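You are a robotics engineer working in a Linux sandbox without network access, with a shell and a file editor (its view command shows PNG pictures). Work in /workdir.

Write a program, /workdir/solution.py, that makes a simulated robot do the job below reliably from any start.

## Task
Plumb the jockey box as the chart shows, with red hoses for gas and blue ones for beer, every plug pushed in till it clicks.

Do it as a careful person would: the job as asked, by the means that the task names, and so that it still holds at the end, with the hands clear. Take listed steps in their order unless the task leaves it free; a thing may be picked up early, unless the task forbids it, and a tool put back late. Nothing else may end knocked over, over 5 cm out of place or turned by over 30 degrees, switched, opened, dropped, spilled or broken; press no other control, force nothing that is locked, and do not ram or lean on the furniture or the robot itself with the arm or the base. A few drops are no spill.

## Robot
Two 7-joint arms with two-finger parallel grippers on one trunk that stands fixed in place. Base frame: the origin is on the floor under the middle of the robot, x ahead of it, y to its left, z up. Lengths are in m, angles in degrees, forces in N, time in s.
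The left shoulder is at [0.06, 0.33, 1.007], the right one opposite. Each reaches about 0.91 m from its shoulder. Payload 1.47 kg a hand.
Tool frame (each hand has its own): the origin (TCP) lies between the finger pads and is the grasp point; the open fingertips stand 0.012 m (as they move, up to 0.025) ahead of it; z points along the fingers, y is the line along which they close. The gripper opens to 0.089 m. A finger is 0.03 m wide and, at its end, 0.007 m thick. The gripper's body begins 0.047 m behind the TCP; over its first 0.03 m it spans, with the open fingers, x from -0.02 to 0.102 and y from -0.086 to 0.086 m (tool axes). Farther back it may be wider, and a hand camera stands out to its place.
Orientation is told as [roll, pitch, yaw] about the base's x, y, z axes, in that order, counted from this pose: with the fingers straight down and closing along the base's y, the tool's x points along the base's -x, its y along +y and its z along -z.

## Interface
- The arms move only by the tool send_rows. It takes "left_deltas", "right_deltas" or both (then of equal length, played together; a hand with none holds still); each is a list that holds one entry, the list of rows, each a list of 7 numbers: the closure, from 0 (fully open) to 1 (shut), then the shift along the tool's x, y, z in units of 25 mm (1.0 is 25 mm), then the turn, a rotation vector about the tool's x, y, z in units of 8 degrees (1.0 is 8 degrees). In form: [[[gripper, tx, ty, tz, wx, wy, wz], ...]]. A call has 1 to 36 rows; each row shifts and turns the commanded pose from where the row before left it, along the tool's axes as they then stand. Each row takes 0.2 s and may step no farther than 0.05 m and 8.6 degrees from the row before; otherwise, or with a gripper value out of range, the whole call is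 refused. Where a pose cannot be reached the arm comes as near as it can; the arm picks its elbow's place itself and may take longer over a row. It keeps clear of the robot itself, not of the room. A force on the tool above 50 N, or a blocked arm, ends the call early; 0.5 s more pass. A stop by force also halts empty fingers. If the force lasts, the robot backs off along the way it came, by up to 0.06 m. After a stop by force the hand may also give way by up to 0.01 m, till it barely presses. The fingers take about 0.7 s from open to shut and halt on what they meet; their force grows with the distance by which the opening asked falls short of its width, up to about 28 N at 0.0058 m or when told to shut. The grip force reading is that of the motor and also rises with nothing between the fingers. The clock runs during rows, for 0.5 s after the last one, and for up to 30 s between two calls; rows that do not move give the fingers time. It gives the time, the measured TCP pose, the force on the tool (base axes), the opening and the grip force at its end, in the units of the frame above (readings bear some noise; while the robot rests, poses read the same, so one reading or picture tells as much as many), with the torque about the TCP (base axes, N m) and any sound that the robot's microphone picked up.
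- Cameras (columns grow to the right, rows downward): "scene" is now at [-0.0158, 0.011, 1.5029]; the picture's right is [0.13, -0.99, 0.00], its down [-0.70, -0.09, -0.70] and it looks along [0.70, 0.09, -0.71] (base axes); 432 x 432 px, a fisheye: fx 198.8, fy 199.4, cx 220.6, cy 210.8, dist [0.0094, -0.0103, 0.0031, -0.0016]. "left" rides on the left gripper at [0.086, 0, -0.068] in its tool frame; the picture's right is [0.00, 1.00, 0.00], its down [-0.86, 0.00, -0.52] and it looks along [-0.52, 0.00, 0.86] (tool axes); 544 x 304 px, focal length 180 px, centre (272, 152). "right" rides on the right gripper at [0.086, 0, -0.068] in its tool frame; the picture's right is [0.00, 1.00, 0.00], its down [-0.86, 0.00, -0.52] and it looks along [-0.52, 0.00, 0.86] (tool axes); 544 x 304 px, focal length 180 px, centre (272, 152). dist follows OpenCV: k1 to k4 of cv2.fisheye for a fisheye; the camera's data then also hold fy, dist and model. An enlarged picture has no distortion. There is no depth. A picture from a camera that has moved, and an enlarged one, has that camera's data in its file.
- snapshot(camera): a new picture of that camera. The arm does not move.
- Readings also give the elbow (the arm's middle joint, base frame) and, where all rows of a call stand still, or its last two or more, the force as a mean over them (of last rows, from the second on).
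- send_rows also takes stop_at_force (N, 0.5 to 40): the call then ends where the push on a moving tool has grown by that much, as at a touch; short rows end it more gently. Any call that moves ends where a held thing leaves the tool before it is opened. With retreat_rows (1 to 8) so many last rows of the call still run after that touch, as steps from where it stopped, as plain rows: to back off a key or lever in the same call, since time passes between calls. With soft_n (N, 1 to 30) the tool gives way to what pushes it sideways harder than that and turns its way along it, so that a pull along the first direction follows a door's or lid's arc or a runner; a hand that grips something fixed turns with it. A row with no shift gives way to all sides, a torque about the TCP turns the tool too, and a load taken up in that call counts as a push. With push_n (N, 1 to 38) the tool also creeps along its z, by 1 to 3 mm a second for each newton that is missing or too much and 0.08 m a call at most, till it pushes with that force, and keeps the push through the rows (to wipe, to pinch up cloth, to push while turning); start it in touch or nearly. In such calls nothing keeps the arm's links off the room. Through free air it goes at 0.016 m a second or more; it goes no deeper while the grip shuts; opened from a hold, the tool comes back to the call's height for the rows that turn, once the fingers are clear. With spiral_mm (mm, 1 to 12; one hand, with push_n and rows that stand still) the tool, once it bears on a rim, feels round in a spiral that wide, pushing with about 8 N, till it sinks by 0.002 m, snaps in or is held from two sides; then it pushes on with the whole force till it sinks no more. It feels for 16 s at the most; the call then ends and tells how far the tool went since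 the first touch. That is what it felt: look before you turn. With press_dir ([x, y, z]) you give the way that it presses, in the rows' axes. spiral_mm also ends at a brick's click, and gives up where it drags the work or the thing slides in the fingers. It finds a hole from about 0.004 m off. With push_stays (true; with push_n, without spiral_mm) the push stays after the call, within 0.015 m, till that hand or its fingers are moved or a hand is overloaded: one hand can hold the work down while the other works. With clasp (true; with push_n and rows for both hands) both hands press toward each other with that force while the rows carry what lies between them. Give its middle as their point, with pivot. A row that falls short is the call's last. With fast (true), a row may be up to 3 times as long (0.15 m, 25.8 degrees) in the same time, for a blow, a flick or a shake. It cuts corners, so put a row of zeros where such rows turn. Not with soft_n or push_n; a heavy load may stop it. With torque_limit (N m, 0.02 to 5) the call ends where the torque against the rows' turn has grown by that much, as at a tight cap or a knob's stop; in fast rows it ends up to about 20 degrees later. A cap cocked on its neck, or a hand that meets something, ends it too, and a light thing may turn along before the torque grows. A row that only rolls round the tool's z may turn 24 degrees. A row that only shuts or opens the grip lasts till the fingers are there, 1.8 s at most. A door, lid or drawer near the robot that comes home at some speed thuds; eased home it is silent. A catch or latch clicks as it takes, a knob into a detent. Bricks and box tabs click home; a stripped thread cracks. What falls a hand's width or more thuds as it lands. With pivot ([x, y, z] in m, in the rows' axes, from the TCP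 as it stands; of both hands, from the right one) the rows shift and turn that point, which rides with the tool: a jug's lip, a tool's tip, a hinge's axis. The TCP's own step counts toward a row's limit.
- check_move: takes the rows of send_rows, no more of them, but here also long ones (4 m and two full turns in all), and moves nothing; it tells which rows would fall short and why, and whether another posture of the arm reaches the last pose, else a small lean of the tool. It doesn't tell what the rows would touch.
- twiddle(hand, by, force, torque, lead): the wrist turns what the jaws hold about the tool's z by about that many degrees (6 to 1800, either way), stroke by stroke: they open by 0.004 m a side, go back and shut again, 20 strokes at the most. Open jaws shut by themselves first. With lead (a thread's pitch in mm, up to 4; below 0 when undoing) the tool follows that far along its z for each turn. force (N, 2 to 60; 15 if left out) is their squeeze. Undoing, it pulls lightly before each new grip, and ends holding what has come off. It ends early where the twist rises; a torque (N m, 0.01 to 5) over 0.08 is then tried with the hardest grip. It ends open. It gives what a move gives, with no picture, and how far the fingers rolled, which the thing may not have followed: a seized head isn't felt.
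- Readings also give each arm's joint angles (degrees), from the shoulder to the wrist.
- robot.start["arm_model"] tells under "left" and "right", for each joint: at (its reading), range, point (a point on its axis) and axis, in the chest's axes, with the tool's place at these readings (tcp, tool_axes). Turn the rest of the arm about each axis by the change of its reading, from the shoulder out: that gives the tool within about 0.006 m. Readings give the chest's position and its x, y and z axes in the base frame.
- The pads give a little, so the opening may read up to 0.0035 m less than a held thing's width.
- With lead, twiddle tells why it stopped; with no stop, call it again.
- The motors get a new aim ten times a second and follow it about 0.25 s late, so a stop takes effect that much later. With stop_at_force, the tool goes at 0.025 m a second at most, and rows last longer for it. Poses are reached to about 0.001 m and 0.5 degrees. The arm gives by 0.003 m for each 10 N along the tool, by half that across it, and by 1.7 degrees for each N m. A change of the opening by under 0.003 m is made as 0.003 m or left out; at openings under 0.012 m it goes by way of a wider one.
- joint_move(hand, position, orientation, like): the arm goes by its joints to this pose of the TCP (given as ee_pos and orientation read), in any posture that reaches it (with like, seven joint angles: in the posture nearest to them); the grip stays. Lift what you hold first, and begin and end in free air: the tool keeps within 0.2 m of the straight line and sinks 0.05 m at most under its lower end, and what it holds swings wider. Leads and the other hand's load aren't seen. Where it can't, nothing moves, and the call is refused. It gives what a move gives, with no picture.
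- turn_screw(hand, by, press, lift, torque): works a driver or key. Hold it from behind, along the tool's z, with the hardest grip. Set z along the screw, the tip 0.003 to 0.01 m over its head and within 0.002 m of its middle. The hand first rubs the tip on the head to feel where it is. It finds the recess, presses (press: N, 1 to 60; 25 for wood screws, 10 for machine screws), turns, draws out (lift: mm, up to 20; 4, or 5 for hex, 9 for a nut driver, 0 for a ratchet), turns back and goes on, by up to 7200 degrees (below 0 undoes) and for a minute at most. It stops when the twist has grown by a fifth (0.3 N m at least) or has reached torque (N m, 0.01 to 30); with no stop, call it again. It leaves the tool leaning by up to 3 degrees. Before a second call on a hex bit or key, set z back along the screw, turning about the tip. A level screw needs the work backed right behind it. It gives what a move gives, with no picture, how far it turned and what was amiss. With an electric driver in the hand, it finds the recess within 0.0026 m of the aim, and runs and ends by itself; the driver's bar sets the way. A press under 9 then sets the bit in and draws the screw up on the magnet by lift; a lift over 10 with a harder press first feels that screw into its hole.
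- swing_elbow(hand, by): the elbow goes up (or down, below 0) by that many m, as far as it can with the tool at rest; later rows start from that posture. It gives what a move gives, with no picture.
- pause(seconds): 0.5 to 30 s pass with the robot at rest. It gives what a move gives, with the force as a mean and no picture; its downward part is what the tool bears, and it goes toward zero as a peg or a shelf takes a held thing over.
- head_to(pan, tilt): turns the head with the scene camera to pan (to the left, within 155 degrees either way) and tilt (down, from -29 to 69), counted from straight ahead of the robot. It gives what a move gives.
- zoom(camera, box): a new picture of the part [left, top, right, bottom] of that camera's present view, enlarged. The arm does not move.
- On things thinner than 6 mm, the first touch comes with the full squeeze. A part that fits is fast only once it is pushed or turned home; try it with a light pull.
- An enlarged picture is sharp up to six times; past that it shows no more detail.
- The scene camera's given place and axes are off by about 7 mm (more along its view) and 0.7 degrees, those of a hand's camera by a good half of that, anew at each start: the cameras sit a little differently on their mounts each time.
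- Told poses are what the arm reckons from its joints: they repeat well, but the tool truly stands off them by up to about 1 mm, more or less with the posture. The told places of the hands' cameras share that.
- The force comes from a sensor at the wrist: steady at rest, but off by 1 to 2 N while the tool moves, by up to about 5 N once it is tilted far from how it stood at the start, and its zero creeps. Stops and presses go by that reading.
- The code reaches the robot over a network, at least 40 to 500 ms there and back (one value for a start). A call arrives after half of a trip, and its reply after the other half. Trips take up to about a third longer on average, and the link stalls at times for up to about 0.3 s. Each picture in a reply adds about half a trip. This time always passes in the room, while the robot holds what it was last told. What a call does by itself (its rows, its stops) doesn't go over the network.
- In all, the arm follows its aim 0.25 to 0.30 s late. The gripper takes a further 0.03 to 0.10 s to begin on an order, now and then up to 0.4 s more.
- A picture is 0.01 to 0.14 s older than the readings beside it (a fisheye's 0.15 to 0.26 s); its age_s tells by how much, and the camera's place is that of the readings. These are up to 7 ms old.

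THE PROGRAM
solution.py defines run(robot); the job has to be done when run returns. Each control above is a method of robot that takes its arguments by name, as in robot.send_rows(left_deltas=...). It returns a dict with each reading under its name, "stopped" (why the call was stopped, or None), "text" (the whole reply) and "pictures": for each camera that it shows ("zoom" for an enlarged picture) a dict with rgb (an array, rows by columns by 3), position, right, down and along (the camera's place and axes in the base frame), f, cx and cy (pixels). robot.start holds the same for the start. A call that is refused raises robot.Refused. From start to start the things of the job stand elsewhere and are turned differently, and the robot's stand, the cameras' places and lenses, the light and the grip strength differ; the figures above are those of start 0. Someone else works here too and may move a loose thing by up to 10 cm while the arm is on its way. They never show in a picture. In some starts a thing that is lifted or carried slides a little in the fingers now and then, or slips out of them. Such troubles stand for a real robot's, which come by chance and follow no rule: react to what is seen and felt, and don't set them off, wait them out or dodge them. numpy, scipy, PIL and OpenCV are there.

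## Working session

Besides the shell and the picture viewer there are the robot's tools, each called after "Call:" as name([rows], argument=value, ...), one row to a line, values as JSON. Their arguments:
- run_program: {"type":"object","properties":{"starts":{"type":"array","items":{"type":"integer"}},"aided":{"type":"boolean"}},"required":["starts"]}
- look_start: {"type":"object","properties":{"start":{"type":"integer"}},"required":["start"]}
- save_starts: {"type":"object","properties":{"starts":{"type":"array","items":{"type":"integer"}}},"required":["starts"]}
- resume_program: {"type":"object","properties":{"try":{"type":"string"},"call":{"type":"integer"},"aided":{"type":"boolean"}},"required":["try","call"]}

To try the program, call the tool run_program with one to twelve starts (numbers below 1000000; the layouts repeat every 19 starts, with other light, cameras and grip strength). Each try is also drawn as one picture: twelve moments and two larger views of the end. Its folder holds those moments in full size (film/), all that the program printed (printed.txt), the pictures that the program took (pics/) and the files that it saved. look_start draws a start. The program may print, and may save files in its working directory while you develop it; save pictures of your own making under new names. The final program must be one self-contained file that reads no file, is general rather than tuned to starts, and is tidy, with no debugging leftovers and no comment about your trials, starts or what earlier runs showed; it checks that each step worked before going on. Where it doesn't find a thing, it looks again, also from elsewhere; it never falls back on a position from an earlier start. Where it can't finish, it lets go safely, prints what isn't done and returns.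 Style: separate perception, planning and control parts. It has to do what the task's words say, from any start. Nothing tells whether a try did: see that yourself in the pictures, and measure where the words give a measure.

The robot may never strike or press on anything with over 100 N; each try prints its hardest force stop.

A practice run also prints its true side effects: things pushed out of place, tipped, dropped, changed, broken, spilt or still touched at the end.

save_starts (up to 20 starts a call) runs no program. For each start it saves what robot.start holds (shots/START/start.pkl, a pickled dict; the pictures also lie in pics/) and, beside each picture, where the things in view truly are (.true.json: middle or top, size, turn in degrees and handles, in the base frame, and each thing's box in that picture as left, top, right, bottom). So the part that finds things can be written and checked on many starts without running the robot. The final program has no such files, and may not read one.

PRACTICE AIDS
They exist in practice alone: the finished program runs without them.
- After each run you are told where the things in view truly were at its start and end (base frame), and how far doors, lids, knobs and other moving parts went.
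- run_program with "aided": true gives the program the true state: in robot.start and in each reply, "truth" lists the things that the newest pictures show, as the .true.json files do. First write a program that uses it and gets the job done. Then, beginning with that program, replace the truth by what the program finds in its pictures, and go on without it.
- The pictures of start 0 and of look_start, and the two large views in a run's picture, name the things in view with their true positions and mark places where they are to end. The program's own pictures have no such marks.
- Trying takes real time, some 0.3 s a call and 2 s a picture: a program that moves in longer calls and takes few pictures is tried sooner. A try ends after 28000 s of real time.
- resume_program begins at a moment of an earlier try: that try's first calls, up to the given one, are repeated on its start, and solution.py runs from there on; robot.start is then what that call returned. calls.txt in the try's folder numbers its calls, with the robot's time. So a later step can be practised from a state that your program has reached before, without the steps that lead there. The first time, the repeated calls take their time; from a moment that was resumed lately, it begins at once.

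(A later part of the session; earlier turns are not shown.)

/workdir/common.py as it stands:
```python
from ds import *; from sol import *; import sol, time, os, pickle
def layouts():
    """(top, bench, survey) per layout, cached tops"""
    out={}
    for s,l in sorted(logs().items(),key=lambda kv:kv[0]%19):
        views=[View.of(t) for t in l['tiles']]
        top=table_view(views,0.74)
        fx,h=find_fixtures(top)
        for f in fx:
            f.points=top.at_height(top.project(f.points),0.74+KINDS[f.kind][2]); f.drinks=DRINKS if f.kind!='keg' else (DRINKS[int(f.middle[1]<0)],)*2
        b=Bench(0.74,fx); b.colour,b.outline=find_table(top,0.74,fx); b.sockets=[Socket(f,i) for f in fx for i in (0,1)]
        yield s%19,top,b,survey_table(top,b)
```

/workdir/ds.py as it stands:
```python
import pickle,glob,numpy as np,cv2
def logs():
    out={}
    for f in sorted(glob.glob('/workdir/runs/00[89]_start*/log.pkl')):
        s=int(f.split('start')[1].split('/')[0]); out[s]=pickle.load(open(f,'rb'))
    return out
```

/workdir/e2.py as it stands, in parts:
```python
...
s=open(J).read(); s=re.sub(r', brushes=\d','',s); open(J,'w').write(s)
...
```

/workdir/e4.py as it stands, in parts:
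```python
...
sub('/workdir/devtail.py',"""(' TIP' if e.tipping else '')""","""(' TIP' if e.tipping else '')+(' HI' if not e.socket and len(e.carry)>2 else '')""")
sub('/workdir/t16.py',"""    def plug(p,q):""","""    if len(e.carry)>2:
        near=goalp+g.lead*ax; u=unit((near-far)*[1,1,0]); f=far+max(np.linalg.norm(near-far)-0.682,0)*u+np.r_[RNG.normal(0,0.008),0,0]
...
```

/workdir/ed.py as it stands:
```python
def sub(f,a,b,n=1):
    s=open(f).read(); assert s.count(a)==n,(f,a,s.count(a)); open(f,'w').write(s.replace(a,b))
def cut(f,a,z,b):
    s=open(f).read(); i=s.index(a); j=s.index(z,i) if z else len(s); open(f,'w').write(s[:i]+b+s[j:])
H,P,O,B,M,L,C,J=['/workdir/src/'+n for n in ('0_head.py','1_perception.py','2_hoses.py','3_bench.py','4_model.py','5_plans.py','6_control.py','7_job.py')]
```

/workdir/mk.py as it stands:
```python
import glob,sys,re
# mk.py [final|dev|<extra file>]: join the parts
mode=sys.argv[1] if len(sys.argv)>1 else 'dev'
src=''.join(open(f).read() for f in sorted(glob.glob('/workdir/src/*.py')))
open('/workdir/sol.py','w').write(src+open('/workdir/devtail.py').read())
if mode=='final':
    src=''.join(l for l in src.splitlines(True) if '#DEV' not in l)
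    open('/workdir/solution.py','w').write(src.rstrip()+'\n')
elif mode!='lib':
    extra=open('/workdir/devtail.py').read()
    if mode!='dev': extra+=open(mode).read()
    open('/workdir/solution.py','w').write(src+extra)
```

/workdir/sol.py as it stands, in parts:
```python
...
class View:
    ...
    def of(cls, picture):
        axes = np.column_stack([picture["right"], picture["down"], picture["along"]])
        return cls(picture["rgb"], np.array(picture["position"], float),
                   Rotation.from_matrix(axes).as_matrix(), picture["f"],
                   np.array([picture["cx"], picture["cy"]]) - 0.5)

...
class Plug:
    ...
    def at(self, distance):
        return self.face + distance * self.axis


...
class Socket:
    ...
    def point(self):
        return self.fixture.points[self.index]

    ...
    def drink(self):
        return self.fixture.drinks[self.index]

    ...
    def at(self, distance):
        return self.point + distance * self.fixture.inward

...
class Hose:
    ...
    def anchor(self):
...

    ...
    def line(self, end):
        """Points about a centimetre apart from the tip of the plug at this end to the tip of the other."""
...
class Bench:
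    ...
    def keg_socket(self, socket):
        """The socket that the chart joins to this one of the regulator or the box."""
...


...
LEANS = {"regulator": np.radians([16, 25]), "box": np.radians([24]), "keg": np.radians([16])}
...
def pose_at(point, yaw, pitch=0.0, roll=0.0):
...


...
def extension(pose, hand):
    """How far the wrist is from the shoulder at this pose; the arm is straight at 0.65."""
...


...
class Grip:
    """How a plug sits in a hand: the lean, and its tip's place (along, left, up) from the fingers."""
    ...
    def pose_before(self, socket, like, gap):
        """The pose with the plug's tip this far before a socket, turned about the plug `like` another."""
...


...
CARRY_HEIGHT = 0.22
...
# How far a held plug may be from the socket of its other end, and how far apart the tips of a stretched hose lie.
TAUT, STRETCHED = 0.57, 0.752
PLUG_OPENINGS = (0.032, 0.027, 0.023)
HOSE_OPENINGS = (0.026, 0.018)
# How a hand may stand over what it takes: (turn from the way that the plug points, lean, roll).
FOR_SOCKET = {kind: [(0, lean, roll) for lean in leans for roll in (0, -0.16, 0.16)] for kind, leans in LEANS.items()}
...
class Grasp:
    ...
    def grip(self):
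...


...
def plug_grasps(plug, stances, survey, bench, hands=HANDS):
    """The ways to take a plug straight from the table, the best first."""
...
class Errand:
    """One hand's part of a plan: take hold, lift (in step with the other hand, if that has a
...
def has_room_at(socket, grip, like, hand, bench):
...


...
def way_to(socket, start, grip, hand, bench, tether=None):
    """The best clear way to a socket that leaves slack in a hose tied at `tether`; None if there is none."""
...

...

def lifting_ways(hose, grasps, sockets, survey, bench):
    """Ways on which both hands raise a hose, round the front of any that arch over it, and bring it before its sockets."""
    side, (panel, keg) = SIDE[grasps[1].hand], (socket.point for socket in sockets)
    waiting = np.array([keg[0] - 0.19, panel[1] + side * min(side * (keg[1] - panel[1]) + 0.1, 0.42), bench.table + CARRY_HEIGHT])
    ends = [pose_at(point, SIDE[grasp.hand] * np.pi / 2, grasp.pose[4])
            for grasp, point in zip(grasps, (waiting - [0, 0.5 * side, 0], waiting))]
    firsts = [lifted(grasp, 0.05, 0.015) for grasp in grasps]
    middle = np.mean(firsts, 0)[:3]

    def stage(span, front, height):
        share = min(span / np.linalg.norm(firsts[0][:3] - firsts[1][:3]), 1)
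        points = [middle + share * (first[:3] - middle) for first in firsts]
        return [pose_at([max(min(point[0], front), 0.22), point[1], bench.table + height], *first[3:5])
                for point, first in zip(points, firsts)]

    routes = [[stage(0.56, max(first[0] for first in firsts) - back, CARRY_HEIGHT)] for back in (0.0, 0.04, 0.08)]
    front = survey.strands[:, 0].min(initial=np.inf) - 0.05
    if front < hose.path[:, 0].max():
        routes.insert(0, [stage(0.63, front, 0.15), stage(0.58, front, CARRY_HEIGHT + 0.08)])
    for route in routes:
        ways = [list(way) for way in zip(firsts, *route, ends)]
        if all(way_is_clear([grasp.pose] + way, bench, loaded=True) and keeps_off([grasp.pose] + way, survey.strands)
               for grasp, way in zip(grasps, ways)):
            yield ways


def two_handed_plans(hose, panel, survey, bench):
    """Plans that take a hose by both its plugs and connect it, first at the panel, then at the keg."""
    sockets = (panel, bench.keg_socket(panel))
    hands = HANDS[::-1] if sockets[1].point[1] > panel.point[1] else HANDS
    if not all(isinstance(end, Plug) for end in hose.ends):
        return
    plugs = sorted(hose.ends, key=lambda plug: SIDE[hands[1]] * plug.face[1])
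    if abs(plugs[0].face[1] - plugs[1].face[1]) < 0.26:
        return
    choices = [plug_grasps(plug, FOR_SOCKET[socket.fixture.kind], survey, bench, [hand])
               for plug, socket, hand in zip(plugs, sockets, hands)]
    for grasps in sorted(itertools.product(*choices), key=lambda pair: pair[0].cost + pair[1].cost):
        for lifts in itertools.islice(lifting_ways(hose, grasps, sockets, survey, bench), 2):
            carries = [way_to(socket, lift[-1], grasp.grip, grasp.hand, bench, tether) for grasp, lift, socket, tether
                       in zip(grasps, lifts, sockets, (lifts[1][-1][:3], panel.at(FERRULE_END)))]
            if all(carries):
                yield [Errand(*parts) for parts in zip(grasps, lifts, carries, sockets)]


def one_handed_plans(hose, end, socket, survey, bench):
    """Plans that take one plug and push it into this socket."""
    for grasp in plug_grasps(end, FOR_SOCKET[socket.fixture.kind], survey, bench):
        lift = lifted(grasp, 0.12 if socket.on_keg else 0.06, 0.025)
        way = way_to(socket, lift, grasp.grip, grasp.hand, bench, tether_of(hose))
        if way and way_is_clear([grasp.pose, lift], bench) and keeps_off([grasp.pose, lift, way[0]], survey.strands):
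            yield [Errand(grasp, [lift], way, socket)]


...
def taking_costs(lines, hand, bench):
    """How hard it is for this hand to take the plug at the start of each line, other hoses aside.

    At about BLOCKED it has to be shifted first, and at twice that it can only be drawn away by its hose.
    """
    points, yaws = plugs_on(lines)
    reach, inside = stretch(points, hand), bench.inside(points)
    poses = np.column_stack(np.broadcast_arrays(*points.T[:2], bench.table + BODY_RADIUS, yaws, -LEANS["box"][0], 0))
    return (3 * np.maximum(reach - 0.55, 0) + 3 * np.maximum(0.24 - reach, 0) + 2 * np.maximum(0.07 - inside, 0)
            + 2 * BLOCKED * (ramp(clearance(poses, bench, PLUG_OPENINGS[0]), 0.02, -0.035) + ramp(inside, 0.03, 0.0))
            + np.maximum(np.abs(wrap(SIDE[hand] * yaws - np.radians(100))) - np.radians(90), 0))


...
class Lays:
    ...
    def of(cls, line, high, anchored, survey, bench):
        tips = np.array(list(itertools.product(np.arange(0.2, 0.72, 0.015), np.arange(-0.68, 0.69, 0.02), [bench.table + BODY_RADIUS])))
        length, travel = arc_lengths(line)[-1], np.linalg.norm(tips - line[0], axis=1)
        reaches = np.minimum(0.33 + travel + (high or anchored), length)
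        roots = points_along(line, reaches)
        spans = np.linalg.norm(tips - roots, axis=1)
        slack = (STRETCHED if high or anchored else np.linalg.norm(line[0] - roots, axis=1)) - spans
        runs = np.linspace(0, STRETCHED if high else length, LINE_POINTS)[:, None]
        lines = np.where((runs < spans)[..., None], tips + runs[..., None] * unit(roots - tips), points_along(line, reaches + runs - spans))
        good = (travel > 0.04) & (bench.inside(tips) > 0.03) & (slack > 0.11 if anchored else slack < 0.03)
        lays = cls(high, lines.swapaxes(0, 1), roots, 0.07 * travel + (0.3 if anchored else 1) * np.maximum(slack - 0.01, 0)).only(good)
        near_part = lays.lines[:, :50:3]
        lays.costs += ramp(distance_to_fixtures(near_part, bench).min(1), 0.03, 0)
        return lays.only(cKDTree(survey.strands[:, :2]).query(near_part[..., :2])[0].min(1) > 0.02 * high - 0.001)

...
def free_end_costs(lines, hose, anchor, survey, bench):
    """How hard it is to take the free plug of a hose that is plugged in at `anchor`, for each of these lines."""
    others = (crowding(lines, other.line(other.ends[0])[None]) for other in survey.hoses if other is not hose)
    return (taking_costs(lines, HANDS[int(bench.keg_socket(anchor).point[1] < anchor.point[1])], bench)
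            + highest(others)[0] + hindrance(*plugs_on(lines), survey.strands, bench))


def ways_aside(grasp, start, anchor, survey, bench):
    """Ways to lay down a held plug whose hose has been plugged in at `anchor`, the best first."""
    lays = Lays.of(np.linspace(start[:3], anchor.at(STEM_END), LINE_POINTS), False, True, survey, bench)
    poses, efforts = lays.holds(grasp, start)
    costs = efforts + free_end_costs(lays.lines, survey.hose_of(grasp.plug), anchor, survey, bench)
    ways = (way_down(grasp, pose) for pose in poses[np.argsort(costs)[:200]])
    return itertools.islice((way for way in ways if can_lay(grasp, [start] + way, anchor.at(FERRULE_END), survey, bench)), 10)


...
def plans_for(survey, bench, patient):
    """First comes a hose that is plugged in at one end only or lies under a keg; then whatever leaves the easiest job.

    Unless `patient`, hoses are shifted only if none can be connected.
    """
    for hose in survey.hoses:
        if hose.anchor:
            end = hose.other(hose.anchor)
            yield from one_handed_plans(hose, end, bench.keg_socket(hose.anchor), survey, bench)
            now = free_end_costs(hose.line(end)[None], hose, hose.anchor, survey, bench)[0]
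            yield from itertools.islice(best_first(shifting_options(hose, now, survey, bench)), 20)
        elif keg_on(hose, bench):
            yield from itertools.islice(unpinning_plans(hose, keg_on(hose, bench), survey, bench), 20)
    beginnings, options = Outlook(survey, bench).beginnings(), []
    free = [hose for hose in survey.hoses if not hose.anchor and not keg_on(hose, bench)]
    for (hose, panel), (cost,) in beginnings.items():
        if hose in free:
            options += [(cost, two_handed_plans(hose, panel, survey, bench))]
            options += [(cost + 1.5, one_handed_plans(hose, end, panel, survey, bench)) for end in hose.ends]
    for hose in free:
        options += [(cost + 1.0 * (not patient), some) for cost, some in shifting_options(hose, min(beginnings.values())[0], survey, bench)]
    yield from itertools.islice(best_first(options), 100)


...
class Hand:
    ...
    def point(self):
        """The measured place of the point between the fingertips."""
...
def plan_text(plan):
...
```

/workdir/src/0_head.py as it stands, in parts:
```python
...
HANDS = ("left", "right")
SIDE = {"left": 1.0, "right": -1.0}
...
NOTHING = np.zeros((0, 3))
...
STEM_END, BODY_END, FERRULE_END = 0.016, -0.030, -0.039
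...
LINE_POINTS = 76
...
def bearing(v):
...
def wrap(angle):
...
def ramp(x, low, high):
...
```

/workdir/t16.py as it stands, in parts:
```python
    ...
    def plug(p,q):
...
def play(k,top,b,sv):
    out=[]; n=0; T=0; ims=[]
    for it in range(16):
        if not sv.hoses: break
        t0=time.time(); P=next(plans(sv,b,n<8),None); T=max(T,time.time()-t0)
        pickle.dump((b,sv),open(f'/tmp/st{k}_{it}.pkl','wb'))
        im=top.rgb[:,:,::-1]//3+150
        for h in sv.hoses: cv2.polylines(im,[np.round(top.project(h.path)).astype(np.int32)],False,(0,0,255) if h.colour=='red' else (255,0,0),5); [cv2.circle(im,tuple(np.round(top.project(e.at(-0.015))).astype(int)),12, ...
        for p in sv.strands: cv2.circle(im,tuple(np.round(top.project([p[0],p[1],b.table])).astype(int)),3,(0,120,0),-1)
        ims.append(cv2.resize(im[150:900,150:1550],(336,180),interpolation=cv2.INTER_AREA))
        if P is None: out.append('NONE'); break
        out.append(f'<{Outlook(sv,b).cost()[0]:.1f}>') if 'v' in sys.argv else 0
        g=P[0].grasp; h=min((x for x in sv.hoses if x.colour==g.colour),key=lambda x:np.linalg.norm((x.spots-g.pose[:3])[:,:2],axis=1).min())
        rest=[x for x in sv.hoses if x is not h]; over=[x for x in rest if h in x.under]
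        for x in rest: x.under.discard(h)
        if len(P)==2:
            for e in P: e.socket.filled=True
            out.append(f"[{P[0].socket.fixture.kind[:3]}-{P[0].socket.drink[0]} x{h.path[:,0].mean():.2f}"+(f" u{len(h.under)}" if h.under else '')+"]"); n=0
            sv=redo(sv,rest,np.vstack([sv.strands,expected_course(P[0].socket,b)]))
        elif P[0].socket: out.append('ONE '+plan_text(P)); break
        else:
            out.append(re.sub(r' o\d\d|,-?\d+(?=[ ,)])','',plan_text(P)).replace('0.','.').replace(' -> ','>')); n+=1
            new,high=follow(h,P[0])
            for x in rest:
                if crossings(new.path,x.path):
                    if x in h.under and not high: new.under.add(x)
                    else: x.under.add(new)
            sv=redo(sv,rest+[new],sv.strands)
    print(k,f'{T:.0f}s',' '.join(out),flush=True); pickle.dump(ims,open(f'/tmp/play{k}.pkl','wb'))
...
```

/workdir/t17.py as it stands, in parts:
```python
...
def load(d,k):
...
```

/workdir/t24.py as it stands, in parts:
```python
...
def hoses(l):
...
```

```bash
cd /workdir && cat > t25.py <<'E'
from common import *
import sys
b,sv=pickle.load(open(sys.argv[1],'rb'))
hose=sv.hoses[0]; panel=[s for s in b.sockets if not s.on_keg and not s.filled][0]
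sockets=(panel,b.keg_socket(panel)); hands=HANDS[::-1] if sockets[1].point[1]>panel.point[1] else HANDS
plugs=sorted(hose.ends,key=lambda p:SIDE[hands[1]]*p.face[1])
ch=[plug_grasps(p,FOR_SOCKET[s.fixture.kind],sv,b,[h]) for p,s,h in zip(plugs,sockets,hands)]
print([len(c) for c in ch],[s.point.round(2) for s in sockets],sv.strands[:,0].min())
for seen in (sv,replace(sv,strands=NOTHING)):
  for gr in itertools.islice(itertools.product(*ch),2):
    L=list(lifting_ways(hose,gr,sockets,seen,b)); print('lifts',len(L))
    for lifts in L[:2]:
        print([bool(way_to(s,l[-1],g.grip,g.hand,b,t)) for g,l,s,t in zip(gr,lifts,sockets,(lifts[1][-1][:3],panel.at(FERRULE_END)))],[l[-1].round(2) for l in lifts])
like=pose_at(panel.point,bearing(panel.fixture.back))
print([[round(extension(g.grip.pose_before(panel,like+[0,0,0,0,0,r],-STEM_END),hands[0]),3) for r in (-0.6,0,0.6)] for g in ch[0][:6]])
E
python t25.py /tmp/st0_14.pkl; grep PLAN runs/028_start114/log.txt | grep reg-s; grep -A4 '^table' runs/028_start114/log.txt | tail -3;  grep -A6 '^table' runs/028_start114/log.txt | tail -2
```

```text
[6, 3] [array([0.73, 0.27, 0.79]), array([0.74, 0.44, 0.91])] 0.5058781005107245
lifts 4
[False, True] [array([ 0.55,  0.04,  0.96, -1.57, -0.28,  0.  ]), array([ 0.55,  0.54,  0.96,  1.57, -0.28,  0.  ])]
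[False, True] [array([ 0.55,  0.04,  0.96, -1.57, -0.28,  0.  ]), array([ 0.55,  0.54,  0.96,  1.57, -0.28,  0.  ])]
lifts 4
[False, True] [array([ 0.55,  0.04,  0.96, -1.57, -0.28,  0.  ]), array([ 0.55,  0.54,  0.96,  1.57, -0.28,  0.  ])]
[False, True] [array([ 0.55,  0.04,  0.96, -1.57, -0.28,  0.  ]), array([ 0.55,  0.54,  0.96,  1.57, -0.28,  0.  ])]
lifts 3
[False, True] [array([ 0.55,  0.04,  0.96, -1.57, -0.28,  0.  ]), array([ 0.55,  0.54,  0.96,  1.57, -0.28,  0.  ])]
[False, True] [array([ 0.55,  0.04,  0.96, -1.57, -0.28,  0.  ]), array([ 0.55,  0.54,  0.96,  1.57, -0.28,  0.  ])]
lifts 3
[False, True] [array([ 0.55,  0.04,  0.96, -1.57, -0.28,  0.  ]), array([ 0.55,  0.54,  0.96,  1.57, -0.28,  0.  ])]
[False, True] [array([ 0.55,  0.04,  0.96, -1.57, -0.28,  0.  ]), array([ 0.55,  0.54,  0.96,  1.57, -0.28,  0.  ])]
[[0.88, 0.763, 0.671], [0.85, 0.739, 0.654], [0.882, 0.763, 0.669], [0.882, 0.763, 0.669], [0.852, 0.739, 0.653], [0.852, 0.739, 0.653]]
   regulator ('stout', 'cider') [[704.5, 277.1, 791.3], [700.5, 213.3, 791.4]] 64.0
   box ('stout', 'cider') [[689.3, 50.5, 799.6], [689.3, -19.6, 799.7]] 70.1
   keg ('stout', 'stout') [[717.0, 443.7, 905.5], [712.6, 391.9, 905.7]] 51.9
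   keg ('cider', 'cider') [[719.7, -207.7, 906.7], [721.8, -259.7, 906.8]] 52.0
SURVEY 1 call 67 {} ['r P(0.50,-0.25,-91,1.00)-P(0.52,0.46,89,0.99) 0.648 b0.0', 'r P(0.62,-0.21,-92,0.99)-P(0.58,0.50,93,0.99) 0.648 b0.0', 'b P(0.47,-0.26,-90,1.00)-P(0.47,0.45,91,0.99) 0.648 b0.0', 'b P(0.56,0.38,94,1.00)-P(0.59,-0.34,-87,0.98) 0.650 b0.0']
```

```bash
cd /workdir && grep -l . runs/*_start{0,19,38}/log.txt | while read f; do echo $f; grep PLAN $f | grep -e 'reg-s' -e 'regulator' | cut -c1-150 | head -3; done 2>/dev/null | tail -12; cat > t26.py <<'E'
from common import *
from t17 import load
import glob
seen=set()
for d in sorted(glob.glob('runs/02[1-8]*'))[::-1]:
    k=int(d.split('start')[1])%19
    if k in seen or not os.path.exists(d+'/state01.pkl'): continue
    seen.add(k); b,top=load(d,1); out=[]
    for panel in b.sockets:
        if panel.on_keg: continue
        keg=b.keg_socket(panel); hands=HANDS[::-1] if keg.point[1]>panel.point[1] else HANDS
        r=[]
        for lean in LEANS[panel.fixture.kind]:
            grip=Grip(lean,np.array([0.035,0,-0.001]))
            ok=[roll for roll in np.linspace(-0.9,0.9,13) if has_room_at(panel,grip,pose_at(panel.point,bearing(panel.fixture.back),0,roll),hands[0],b)]
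            r.append(len(ok))
        grip=Grip(0.28,np.array([0.035,0,-0.001]))
        r.append(sum(has_room_at(keg,grip,pose_at(keg.point,SIDE[hands[1]]*np.radians(a)),hands[1],b) for a in (120,105,135,90,150,160,170,75,185)))
        out.append(f'{panel.fixture.kind[:3]}-{panel.drink[0]} {r}')
    print(k,d[5:],out)
E
python t26.py | sort -n
```

```text
runs/010_start38/log.txt
runs/011_start38/log.txt
runs/012_start38/log.txt
0 028_start114 ['reg-s [0, 0, np.int64(6)]', 'reg-c [4, 13, np.int64(8)]', 'box-s [9, np.int64(7)]', 'box-c [10, np.int64(7)]']
1 028_start115 ['reg-s [1, 5, np.int64(8)]', 'reg-c [9, 13, np.int64(9)]', 'box-s [13, np.int64(9)]', 'box-c [13, np.int64(9)]']
2 023_start78 ['reg-s [5, 9, np.int64(9)]', 'reg-c [1, 5, np.int64(8)]', 'box-s [13, np.int64(9)]', 'box-c [9, np.int64(8)]']
3 028_start117 ['reg-s [3, 8, np.int64(8)]', 'reg-c [9, 13, np.int64(9)]', 'box-s [12, np.int64(8)]', 'box-c [10, np.int64(8)]']
4 028_start118 ['reg-s [9, 13, np.int64(9)]', 'reg-c [5, 11, np.int64(9)]', 'box-s [13, np.int64(9)]', 'box-c [8, np.int64(8)]']
5 028_start119 ['reg-s [3, 7, np.int64(8)]', 'reg-c [3, 8, np.int64(8)]', 'box-s [13, np.int64(9)]', 'box-c [10, np.int64(8)]']
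7 023_start83 ['reg-s [0, 5, np.int64(7)]', 'reg-c [7, 13, np.int64(8)]', 'box-s [13, np.int64(8)]', 'box-c [10, np.int64(8)]']
9 023_start85 ['reg-s [6, 10, np.int64(9)]', 'reg-c [3, 8, np.int64(9)]', 'box-s [13, np.int64(9)]', 'box-c [11, np.int64(9)]']
12 028_start126 ['reg-s [0, 5, np.int64(7)]', 'reg-c [9, 13, np.int64(8)]', 'box-s [11, np.int64(8)]', 'box-c [10, np.int64(8)]']
13 023_start89 ['reg-s [7, 12, np.int64(9)]', 'reg-c [5, 13, np.int64(9)]', 'box-s [13, np.int64(9)]', 'box-c [9, np.int64(9)]']
14 028_start128 ['reg-s [4, 7, np.int64(8)]', 'reg-c [6, 13, np.int64(9)]', 'box-s [13, np.int64(9)]', 'box-c [12, np.int64(9)]']
15 028_start129 ['reg-s [6, 12, np.int64(9)]', 'reg-c [5, 9, np.int64(9)]', 'box-s [13, np.int64(9)]', 'box-c [8, np.int64(8)]']
16 023_start92 ['reg-s [1, 6, np.int64(7)]', 'reg-c [5, 13, np.int64(8)]', 'box-s [13, np.int64(8)]', 'box-c [10, np.int64(8)]']
17 023_start93 ['reg-s [2, 6, np.int64(9)]', 'reg-c [9, 13, np.int64(9)]', 'box-s [13, np.int64(9)]', 'box-c [12, np.int64(9)]']grep: runs/*_start0/log.txt: No such file or directory
grep: runs/*_start19/log.txt: No such file or directory
```

```bash
cd /workdir && cat > e6.py <<'E'
from ed import *
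cut(L,'def lifting_ways(','    ends = [pose_at(point','''def lifting_ways(hose, grasps, waiting, survey, bench):
    """Ways on which both hands raise a hose, round the front of any that arch over it, till the second is at `waiting`."""
    side, waiting = SIDE[grasps[1].hand], np.r_[waiting, bench.table + CARRY_HEIGHT]
''')
cut(L,'def two_handed_plans(','def one_handed_plans','''def liftings(hose, hands, kinds, waiting, survey, bench):
    """Grasps of these hands on both plugs of a hose, fit for sockets of these kinds, and ways to lift it."""
    if not all(isinstance(end, Plug) for end in hose.ends) or abs(hose.path[0, 1] - hose.path[-1, 1]) < 0.2:
        return
    plugs = sorted(hose.ends, key=lambda plug: SIDE[hands[1]] * plug.face[1])
    choices = [plug_grasps(plug, FOR_SOCKET[kind], survey, bench, [hand]) for plug, kind, hand in zip(plugs, kinds, hands)]
    for grasps in sorted(itertools.product(*choices), key=lambda pair: pair[0].cost + pair[1].cost):
        yield from ((grasps, lifts) for lifts in itertools.islice(lifting_ways(hose, grasps, waiting, survey, bench), 2))


def hands_for(panel, bench):
    """The hand away from the keg that belongs to this socket, and the one on its side."""
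    return HANDS[::-1] if bench.keg_socket(panel).point[1] > panel.point[1] else HANDS


def two_handed_plans(hose, panel, survey, bench):
    """Plans that take a hose by both its plugs and connect it, first at the panel, then at the keg."""
    keg, hands = bench.keg_socket(panel), hands_for(panel, bench)
    waiting = (keg.point[0] - 0.19, panel.point[1] + SIDE[hands[1]] * min(abs(keg.point[1] - panel.point[1]) + 0.1, 0.42))
    for grasps, lifts in liftings(hose, hands, (panel.fixture.kind, "keg"), waiting, survey, bench):
        carries = [way_to(socket, lift[-1], grasp.grip, grasp.hand, bench, tether) for grasp, lift, socket, tether
                   in zip(grasps, lifts, (panel, keg), (lifts[1][-1][:3], panel.at(FERRULE_END)))]
        if all(carries):
            yield [Errand(*parts) for parts in zip(grasps, lifts, carries, (panel, keg))]


def relay_plans(hose, panel, survey, bench):
    """Plans for a panel that only the hand on the keg's side reaches: the other lays its plug down for that hand."""
    waiting = panel.point[:2] - [0.2, 0]
    for (far, near), lifts in liftings(hose, hands_for(panel, bench), ("keg", panel.fixture.kind), waiting, survey, bench):
        carry = way_to(panel, lifts[1][-1], near.grip, near.hand, bench, lifts[0][-1][:3])
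        for aside in itertools.islice(ways_aside(far, lifts[0][-1], panel, survey, bench), 2 if carry else 0):
            yield [Errand(near, lifts[1], carry, panel), Errand(far, lifts[0], aside)]


''')
sub(L,'''ramp(inside, 0.03, 0.0))
            + np.maximum(np.abs(wrap(SIDE[hand] * yaws - np.radians(100))) - np.radians(90), 0))
''','''ramp(inside, 0.03, 0.0)))
''')
sub(L,'''        reaches = np.minimum(0.33 + travel + (high or anchored), length)
''','''        fixed = STUB * anchored
        reaches = np.minimum(0.33 + travel + (high or anchored), length - fixed)
''')
sub(L,"slack = (STRETCHED if high or anchored else np.linalg.norm(line[0] - roots, axis=1)) - spans",
      "slack = (STRETCHED - fixed - 0.05 * anchored if high or anchored else np.linalg.norm(line[0] - roots, axis=1)) - spans")
sub(L,"(slack > 0.11 if anchored else slack < 0.03)","(slack > 0 if anchored else slack < 0.03)")
sub(L,"0.07 * travel + (0.3 if anchored else 1) * np.maximum(slack - 0.01, 0)","0.07 * travel + (1 + anchored) * np.maximum(slack - 0.01, 0)")
sub(L,"runs = np.linspace(0, STRETCHED if high else length, LINE_POINTS)","runs = np.linspace(0, STRETCHED if high or anchored else length, LINE_POINTS)")
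sub(L,"TAUT, STRETCHED = 0.57, 0.752\n","TAUT, STRETCHED = 0.57, 0.752\n# How much of a hose, from the tip of its plug on, stands straight out of a socket.\nSTUB = 0.17\n")
sub(L,"Lays.of(np.linspace(start[:3], anchor.at(STEM_END), LINE_POINTS), False","Lays.of(np.array([start[:3], anchor.at(STEM_END - STUB), anchor.at(STEM_END)]), False")
sub(L,"HANDS[int(bench.keg_socket(anchor).point[1] < anchor.point[1])]","hands_for(anchor, bench)[1]")
sub(L,'''            options += [(cost, two_handed_plans(hose, panel, survey, bench))]
            options += [(cost + 1.5, one_handed''','''            options += [(cost, two_handed_plans(hose, panel, survey, bench)), (cost + 0.3, relay_plans(hose, panel, survey, bench))]
            options += [(cost + 1.5, one_handed''')
sub('/workdir/t16.py',"        if len(P)==2:\n","        if len(P)==2 and not P[1].socket: out.append('RELAY '+plan_text(P)); break\n        if len(P)==2:\n")
E
python e6.py && python mk.py dev && OMP_NUM_THREADS=1 python t16.py 0 1 v
```

```text
0 3s <1.6> L r(.60,.47 HI)>(.48,.55) <0.7> R b(.49,-.25 HI)>(.48,-.43) <0.5> L b(.58,.35 HI)>(.45,.33) <0.4> [reg-c x0.54] <0.3> L r(.54,.43)>(.49,.43) <0.2> [box-s x0.53] <0.1> RELAY L r(0.49,0.43,98) o32 -> reg-stout@-0 & R r(0.53,-0.25,-95) o32 -> (0.45,-0.19,-105)
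1 3s <3.8> R r(.38,-.09)>(.31,-.39) <2.2> R r(.46,-.18,r17 HI)>(.34,-.47) <1.5> L b(.49,.28,r-17 HI)>(.28,.51) <0.9> L b(.41,.37 HI)>(.33,.61) <0.6> L r(.45,.28)>(.37,.29) <0.5> [reg-c x0.37] <0.5> [reg-s x0.36] <0.5> R b(.35,-.17)>(.41,-.45) <0.1> [box-s x0.33] <0.1> [box-c x0.36]
```

Call:
run_program(starts=[133,138,134,136,147,142])

```text
start 133: the program ran to its end; ended at 3723 s after 1717 calls; force stops 0; side effects: none; picture: runs/030_start133/film.png
truly, at the start (base frame, m): blue hose middle [0.47, 0.097, 0.744]; blue hose plug middle [0.468, 0.443, 0.748], turned 178.0 degrees; blue hose plug middle [0.469, -0.248, 0.748], turned 176.0 degrees; red hose middle [0.511, 0.102, 0.744]; red hose plug middle [0.518, 0.448, 0.748], turned 176.0 degrees; red hose plug middle [0.505, -0.243, 0.748], turned 177.0 degrees; blue hose middle [0.579, 0.021, 0.744]; blue hose plug middle [0.562, 0.366, 0.748], turned 176.0 degrees; blue hose plug middle [0.595, -0.324, 0.748], turned 127.0 degrees; red hose middle [0.6, 0.141, 0.744]; red hose plug middle [0.581, 0.486, 0.748], turned 166.0 degrees; red hose plug middle [0.617, -0.204, 0.748], turned 129.0 degrees
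truly, at the end (base frame, m): blue hose middle [0.582, -0.154, 0.86]; blue hose plug middle [0.679, -0.02, 0.8], turned -90.0 degrees; blue hose plug middle [0.715, -0.253, 0.917], turned -165.0 degrees; red hose middle [0.438, 0.198, 0.662]; red hose plug middle [0.689, 0.272, 0.792], turned 14.0 degrees; red hose plug middle [0.358, 0.171, 0.369], turned -177.0 degrees; blue hose middle [0.595, 0.233, 0.834]; blue hose plug middle [0.714, 0.392, 0.917], turned -60.0 degrees; blue hose plug middle [0.679, 0.05, 0.8], turned -128.0 degrees; red hose middle [0.636, 0.004, 0.835]; red hose plug middle [0.688, 0.208, 0.792], turned -47.0 degrees; red hose plug middle [0.703, -0.202, 0.92], turned -148.0 degrees
no click at the red cider socket of the keg; trying again
no click at the red cider socket of the keg; trying again
the right hand was stopped on its way; trying again
the left hand was stopped on its way; trying again
the right hand was stopped on its way; trying again
the right hand was stopped on its way; trying again
the right hand was stopped on its way; trying again
the right hand was stopped on its way; trying again
the right hand was stopped on its way; trying again
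the right hand was stopped on its way; trying again
the right hand was stopped on its way; trying again
the right hand was stopped on its way; trying again
the left hand was stopped on its way; trying again
the left hand was stopped on its way; trying again
the hose could not be lifted; trying again
the hose could not be lifted; trying again
the left hand was stopped on its way; trying again
the hose could not be lifted; trying again
the hose could not be lifted; trying again
the hose could not be lifted; trying again
the left hand was stopped on its way; trying again
The jockey box is not fully plumbed: no plug is in the red cider socket of the keg, the red stout socket of the keg.

start 138: the program ran to its end; ended at 1910 s after 786 calls; force stops 0; side effects: none; picture: runs/030_start138/film.png
truly, at the start (base frame, m): blue hose middle [0.424, -0.164, 0.744]; blue hose plug middle [0.359, 0.172, 0.748], turned -158.0 degrees; blue hose plug middle [0.492, -0.5, 0.748], turned -162.0 degrees; red hose middle [0.441, 0.119, 0.747]; red hose plug middle [0.496, 0.457, 0.748], turned 166.0 degrees; red hose plug middle [0.353, -0.204, 0.749], turned -124.0 degrees; blue hose middle [0.504, -0.123, 0.744]; blue hose plug middle [0.459, 0.216, 0.748], turned 132.0 degrees; blue hose plug middle [0.579, -0.459, 0.748], turned 25.0 degrees; red hose middle [0.45, -0.032, 0.748]; red hose plug middle [0.483, 0.291, 0.748], turned -180.0 degrees; red hose plug middle [0.259, -0.249, 0.707], turned -140.0 degrees
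truly, at the end (base frame, m): blue hose middle [0.5, -0.25, 0.859]; blue hose plug middle [0.561, -0.116, 0.8], turned -54.0 degrees; blue hose plug middle [0.655, -0.344, 0.917], turned -120.0 degrees; red hose middle [0.478, 0.322, 0.813]; red hose plug middle [0.606, 0.366, 0.917], turned -61.0 degrees; red hose plug middle [0.593, 0.188, 0.792], turned -127.0 degrees; blue hose middle [0.487, 0.143, 0.849]; blue hose plug middle [0.606, 0.314, 0.917], turned -30.0 degrees; blue hose plug middle [0.559, -0.046, 0.8], turned -127.0 degrees; red hose middle [0.543, -0.086, 0.862]; red hose plug middle [0.597, 0.124, 0.792], turned -13.0 degrees; red hose plug middle [0.648, -0.292, 0.917], turned -120.0 degrees
All four hoses are plugged in, each plug with a click.

start 134: the program ran to its end; ended at 2132 s after 897 calls; force stops 0; side effects: jockey blue hose a on the floor; jockey blue hose b on the floor; picture: runs/030_start134/film.png
truly, at the start (base frame, m): blue hose middle [0.447, -0.043, 0.744]; blue hose plug middle [0.499, 0.298, 0.748], turned -174.0 degrees; blue hose plug middle [0.393, -0.384, 0.748], turned -172.0 degrees; red hose middle [0.457, 0.243, 0.744]; red hose plug middle [0.532, 0.582, 0.748], turned 152.0 degrees; red hose plug middle [0.392, -0.098, 0.748], turned 167.0 degrees; blue hose middle [0.365, 0.047, 0.744]; blue hose plug middle [0.419, 0.388, 0.748], turned 169.0 degrees; blue hose plug middle [0.308, -0.294, 0.748], turned 167.0 degrees; red hose middle [0.473, 0.157, 0.746]; red hose plug middle [0.447, 0.497, 0.748], turned -35.0 degrees; red hose plug middle [0.471, -0.182, 0.748], turned 174.0 degrees; twin gas regulator middle [0.63, 0.25, 0.873], turned -94.0 degrees
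truly, at the end (base frame, m): blue hose middle [0.168, 0.396, 0.008]; blue hose plug middle [0.245, 0.491, 0.008], turned -168.0 degrees; blue hose plug middle [0.073, 0.638, 0.008], turned 173.0 degrees; red hose middle [0.466, 0.004, 0.862]; red hose plug middle [0.538, 0.224, 0.792], turned 132.0 degrees; red hose plug middle [0.575, -0.203, 0.917], turned 59.0 degrees; blue hose middle [0.443, 0.238, 0.828]; blue hose plug middle [0.554, 0.401, 0.917], turned -60.0 degrees; blue hose plug middle [0.547, 0.042, 0.8], turned -98.0 degrees; red hose middle [0.442, 0.302, 0.836]; red hose plug middle [0.549, 0.452, 0.917], turned -60.0 degrees; red hose plug middle [0.542, 0.287, 0.792], turned -94.0 degrees
The jockey box is not fully plumbed: no plug is in the blue cider socket of the box, the blue cider socket of the keg.

start 136: the program ran to its end; ended at 3584 s after 1563 calls; force stops 0; side effects: none; picture: runs/030_start136/film.png
truly, at the start (base frame, m): blue hose middle [0.45, -0.151, 0.746]; blue hose plug middle [0.383, 0.187, 0.748], turned -166.0 degrees; blue hose plug middle [0.518, -0.488, 0.748], turned 10.0 degrees; red hose middle [0.48, -0.036, 0.749]; red hose plug middle [0.523, 0.29, 0.749], turned -113.0 degrees; red hose plug middle [0.54, -0.37, 0.748], turned -149.0 degrees; blue hose middle [0.466, 0.008, 0.744]; blue hose plug middle [0.463, 0.354, 0.748], turned -173.0 degrees; blue hose plug middle [0.467, -0.337, 0.748], turned -172.0 degrees; red hose middle [0.505, 0.041, 0.744]; red hose plug middle [0.508, 0.381, 0.748], turned 167.0 degrees; red hose plug middle [0.516, -0.301, 0.749], turned 6.0 degrees
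truly, at the end (base frame, m): blue hose middle [0.509, 0.141, 0.825]; blue hose plug middle [0.656, 0.297, 0.917], turned -38.0 degrees; blue hose plug middle [0.6, -0.041, 0.8], turned -102.0 degrees; red hose middle [0.517, -0.083, 0.838]; red hose plug middle [0.592, 0.117, 0.792], turned -57.0 degrees; red hose plug middle [0.615, -0.299, 0.917], turned -120.0 degrees; blue hose middle [0.429, -0.093, 0.746]; blue hose plug middle [0.359, 0.239, 0.75], turned -70.0 degrees; blue hose plug middle [0.432, -0.436, 0.748], turned 53.0 degrees; red hose middle [0.512, 0.313, 0.816]; red hose plug middle [0.664, 0.349, 0.917], turned -61.0 degrees; red hose plug middle [0.591, 0.181, 0.792], turned -109.0 degrees
the left hand was stopped on its way; trying again
the left hand was stopped on its way; trying again
the left hand was stopped on its way; trying again
the right hand was stopped on its way; trying again
the left hand was stopped on its way; trying again
the left hand was stopped on its way; trying again
the right hand was stopped on its way; trying again
the right hand was stopped on its way; trying again
the hose could not be lifted; trying again
the right hand was stopped on its way; trying again
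the blue hose does not show where it was seen; trying again
The jockey box is not fully plumbed: no plug is in the blue cider socket of the box, the blue cider socket of the keg.

start 147: the program ran to its end; ended at 1362 s after 559 calls; force stops 0; side effects: none; picture: runs/030_start147/film.png
truly, at the start (base frame, m): blue hose middle [0.334, -0.092, 0.744]; blue hose plug middle [0.314, 0.254, 0.748], turned -179.0 degrees; blue hose plug middle [0.35, -0.437, 0.748], turned 179.0 degrees; red hose middle [0.371, 0.06, 0.744]; red hose plug middle [0.369, 0.405, 0.748], turned 178.0 degrees; red hose plug middle [0.373, -0.286, 0.748], turned 178.0 degrees; blue hose middle [0.531, -0.109, 0.744]; blue hose plug middle [0.494, 0.235, 0.748], turned 177.0 degrees; blue hose plug middle [0.565, -0.452, 0.748], turned 9.0 degrees; red hose middle [0.469, 0.061, 0.744]; red hose plug middle [0.485, 0.406, 0.748], turned 175.0 degrees; red hose plug middle [0.454, -0.284, 0.748], turned 175.0 degrees; small cider keg middle [0.577, -0.266, 0.829], turned -92.0 degrees; jockey box middle [0.711, -0.03, 0.874], turned -87.0 degrees; twin gas regulator middle [0.614, 0.211, 0.873], turned -89.0 degrees; small stout keg middle [0.591, 0.382, 0.823], turned -85.0 degrees
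truly, at the end (base frame, m): blue hose middle [0.473, 0.182, 0.846]; blue hose plug middle [0.593, 0.355, 0.917], turned -20.0 degrees; blue hose plug middle [0.526, -0.005, 0.8], turned -145.0 degrees; red hose middle [0.452, 0.383, 0.822]; red hose plug middle [0.589, 0.407, 0.917], turned -60.0 degrees; red hose plug middle [0.523, 0.241, 0.792], turned -108.0 degrees; blue hose middle [0.433, -0.219, 0.859]; blue hose plug middle [0.531, -0.075, 0.8], turned -87.0 degrees; blue hose plug middle [0.57, -0.292, 0.917], turned 150.0 degrees; red hose middle [0.502, -0.042, 0.834]; red hose plug middle [0.524, 0.177, 0.792], turned 45.0 degrees; red hose plug middle [0.571, -0.24, 0.917], turned -120.0 degrees
All four hoses are plugged in, each plug with a click.

start 142: the program ran to its end; ended at 1299 s after 536 calls; force stops 0; side effects: none; picture: runs/030_start142/film.png
truly, at the start (base frame, m): blue hose middle [0.262, -0.126, 0.744]; blue hose plug middle [0.283, 0.219, 0.748], turned 175.0 degrees; blue hose plug middle [0.24, -0.47, 0.748], turned 173.0 degrees; red hose middle [0.325, 0.025, 0.744]; red hose plug middle [0.318, 0.371, 0.748], turned 179.0 degrees; red hose plug middle [0.332, -0.32, 0.748], turned 179.0 degrees; blue hose middle [0.379, -0.092, 0.744]; blue hose plug middle [0.358, 0.253, 0.748], turned -166.0 degrees; blue hose plug middle [0.4, -0.436, 0.748], turned -155.0 degrees; red hose middle [0.431, 0.028, 0.744]; red hose plug middle [0.411, 0.368, 0.748], turned 179.0 degrees; red hose plug middle [0.46, -0.312, 0.748], turned 128.0 degrees
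truly, at the end (base frame, m): blue hose middle [0.386, -0.287, 0.86]; blue hose plug middle [0.471, -0.161, 0.8], turned -67.0 degrees; blue hose plug middle [0.526, -0.4, 0.917], turned -119.0 degrees; red hose middle [0.446, -0.133, 0.859]; red hose plug middle [0.515, 0.076, 0.792], turned -36.0 degrees; red hose plug middle [0.529, -0.349, 0.917], turned -120.0 degrees; blue hose middle [0.427, 0.107, 0.834]; blue hose plug middle [0.545, 0.263, 0.917], turned -60.0 degrees; blue hose plug middle [0.476, -0.091, 0.8], turned -149.0 degrees; red hose middle [0.401, 0.254, 0.849]; red hose plug middle [0.541, 0.314, 0.917], turned -60.0 degrees; red hose plug middle [0.512, 0.14, 0.792], turned -133.0 degrees
All four hoses are plugged in, each plug with a click.
```

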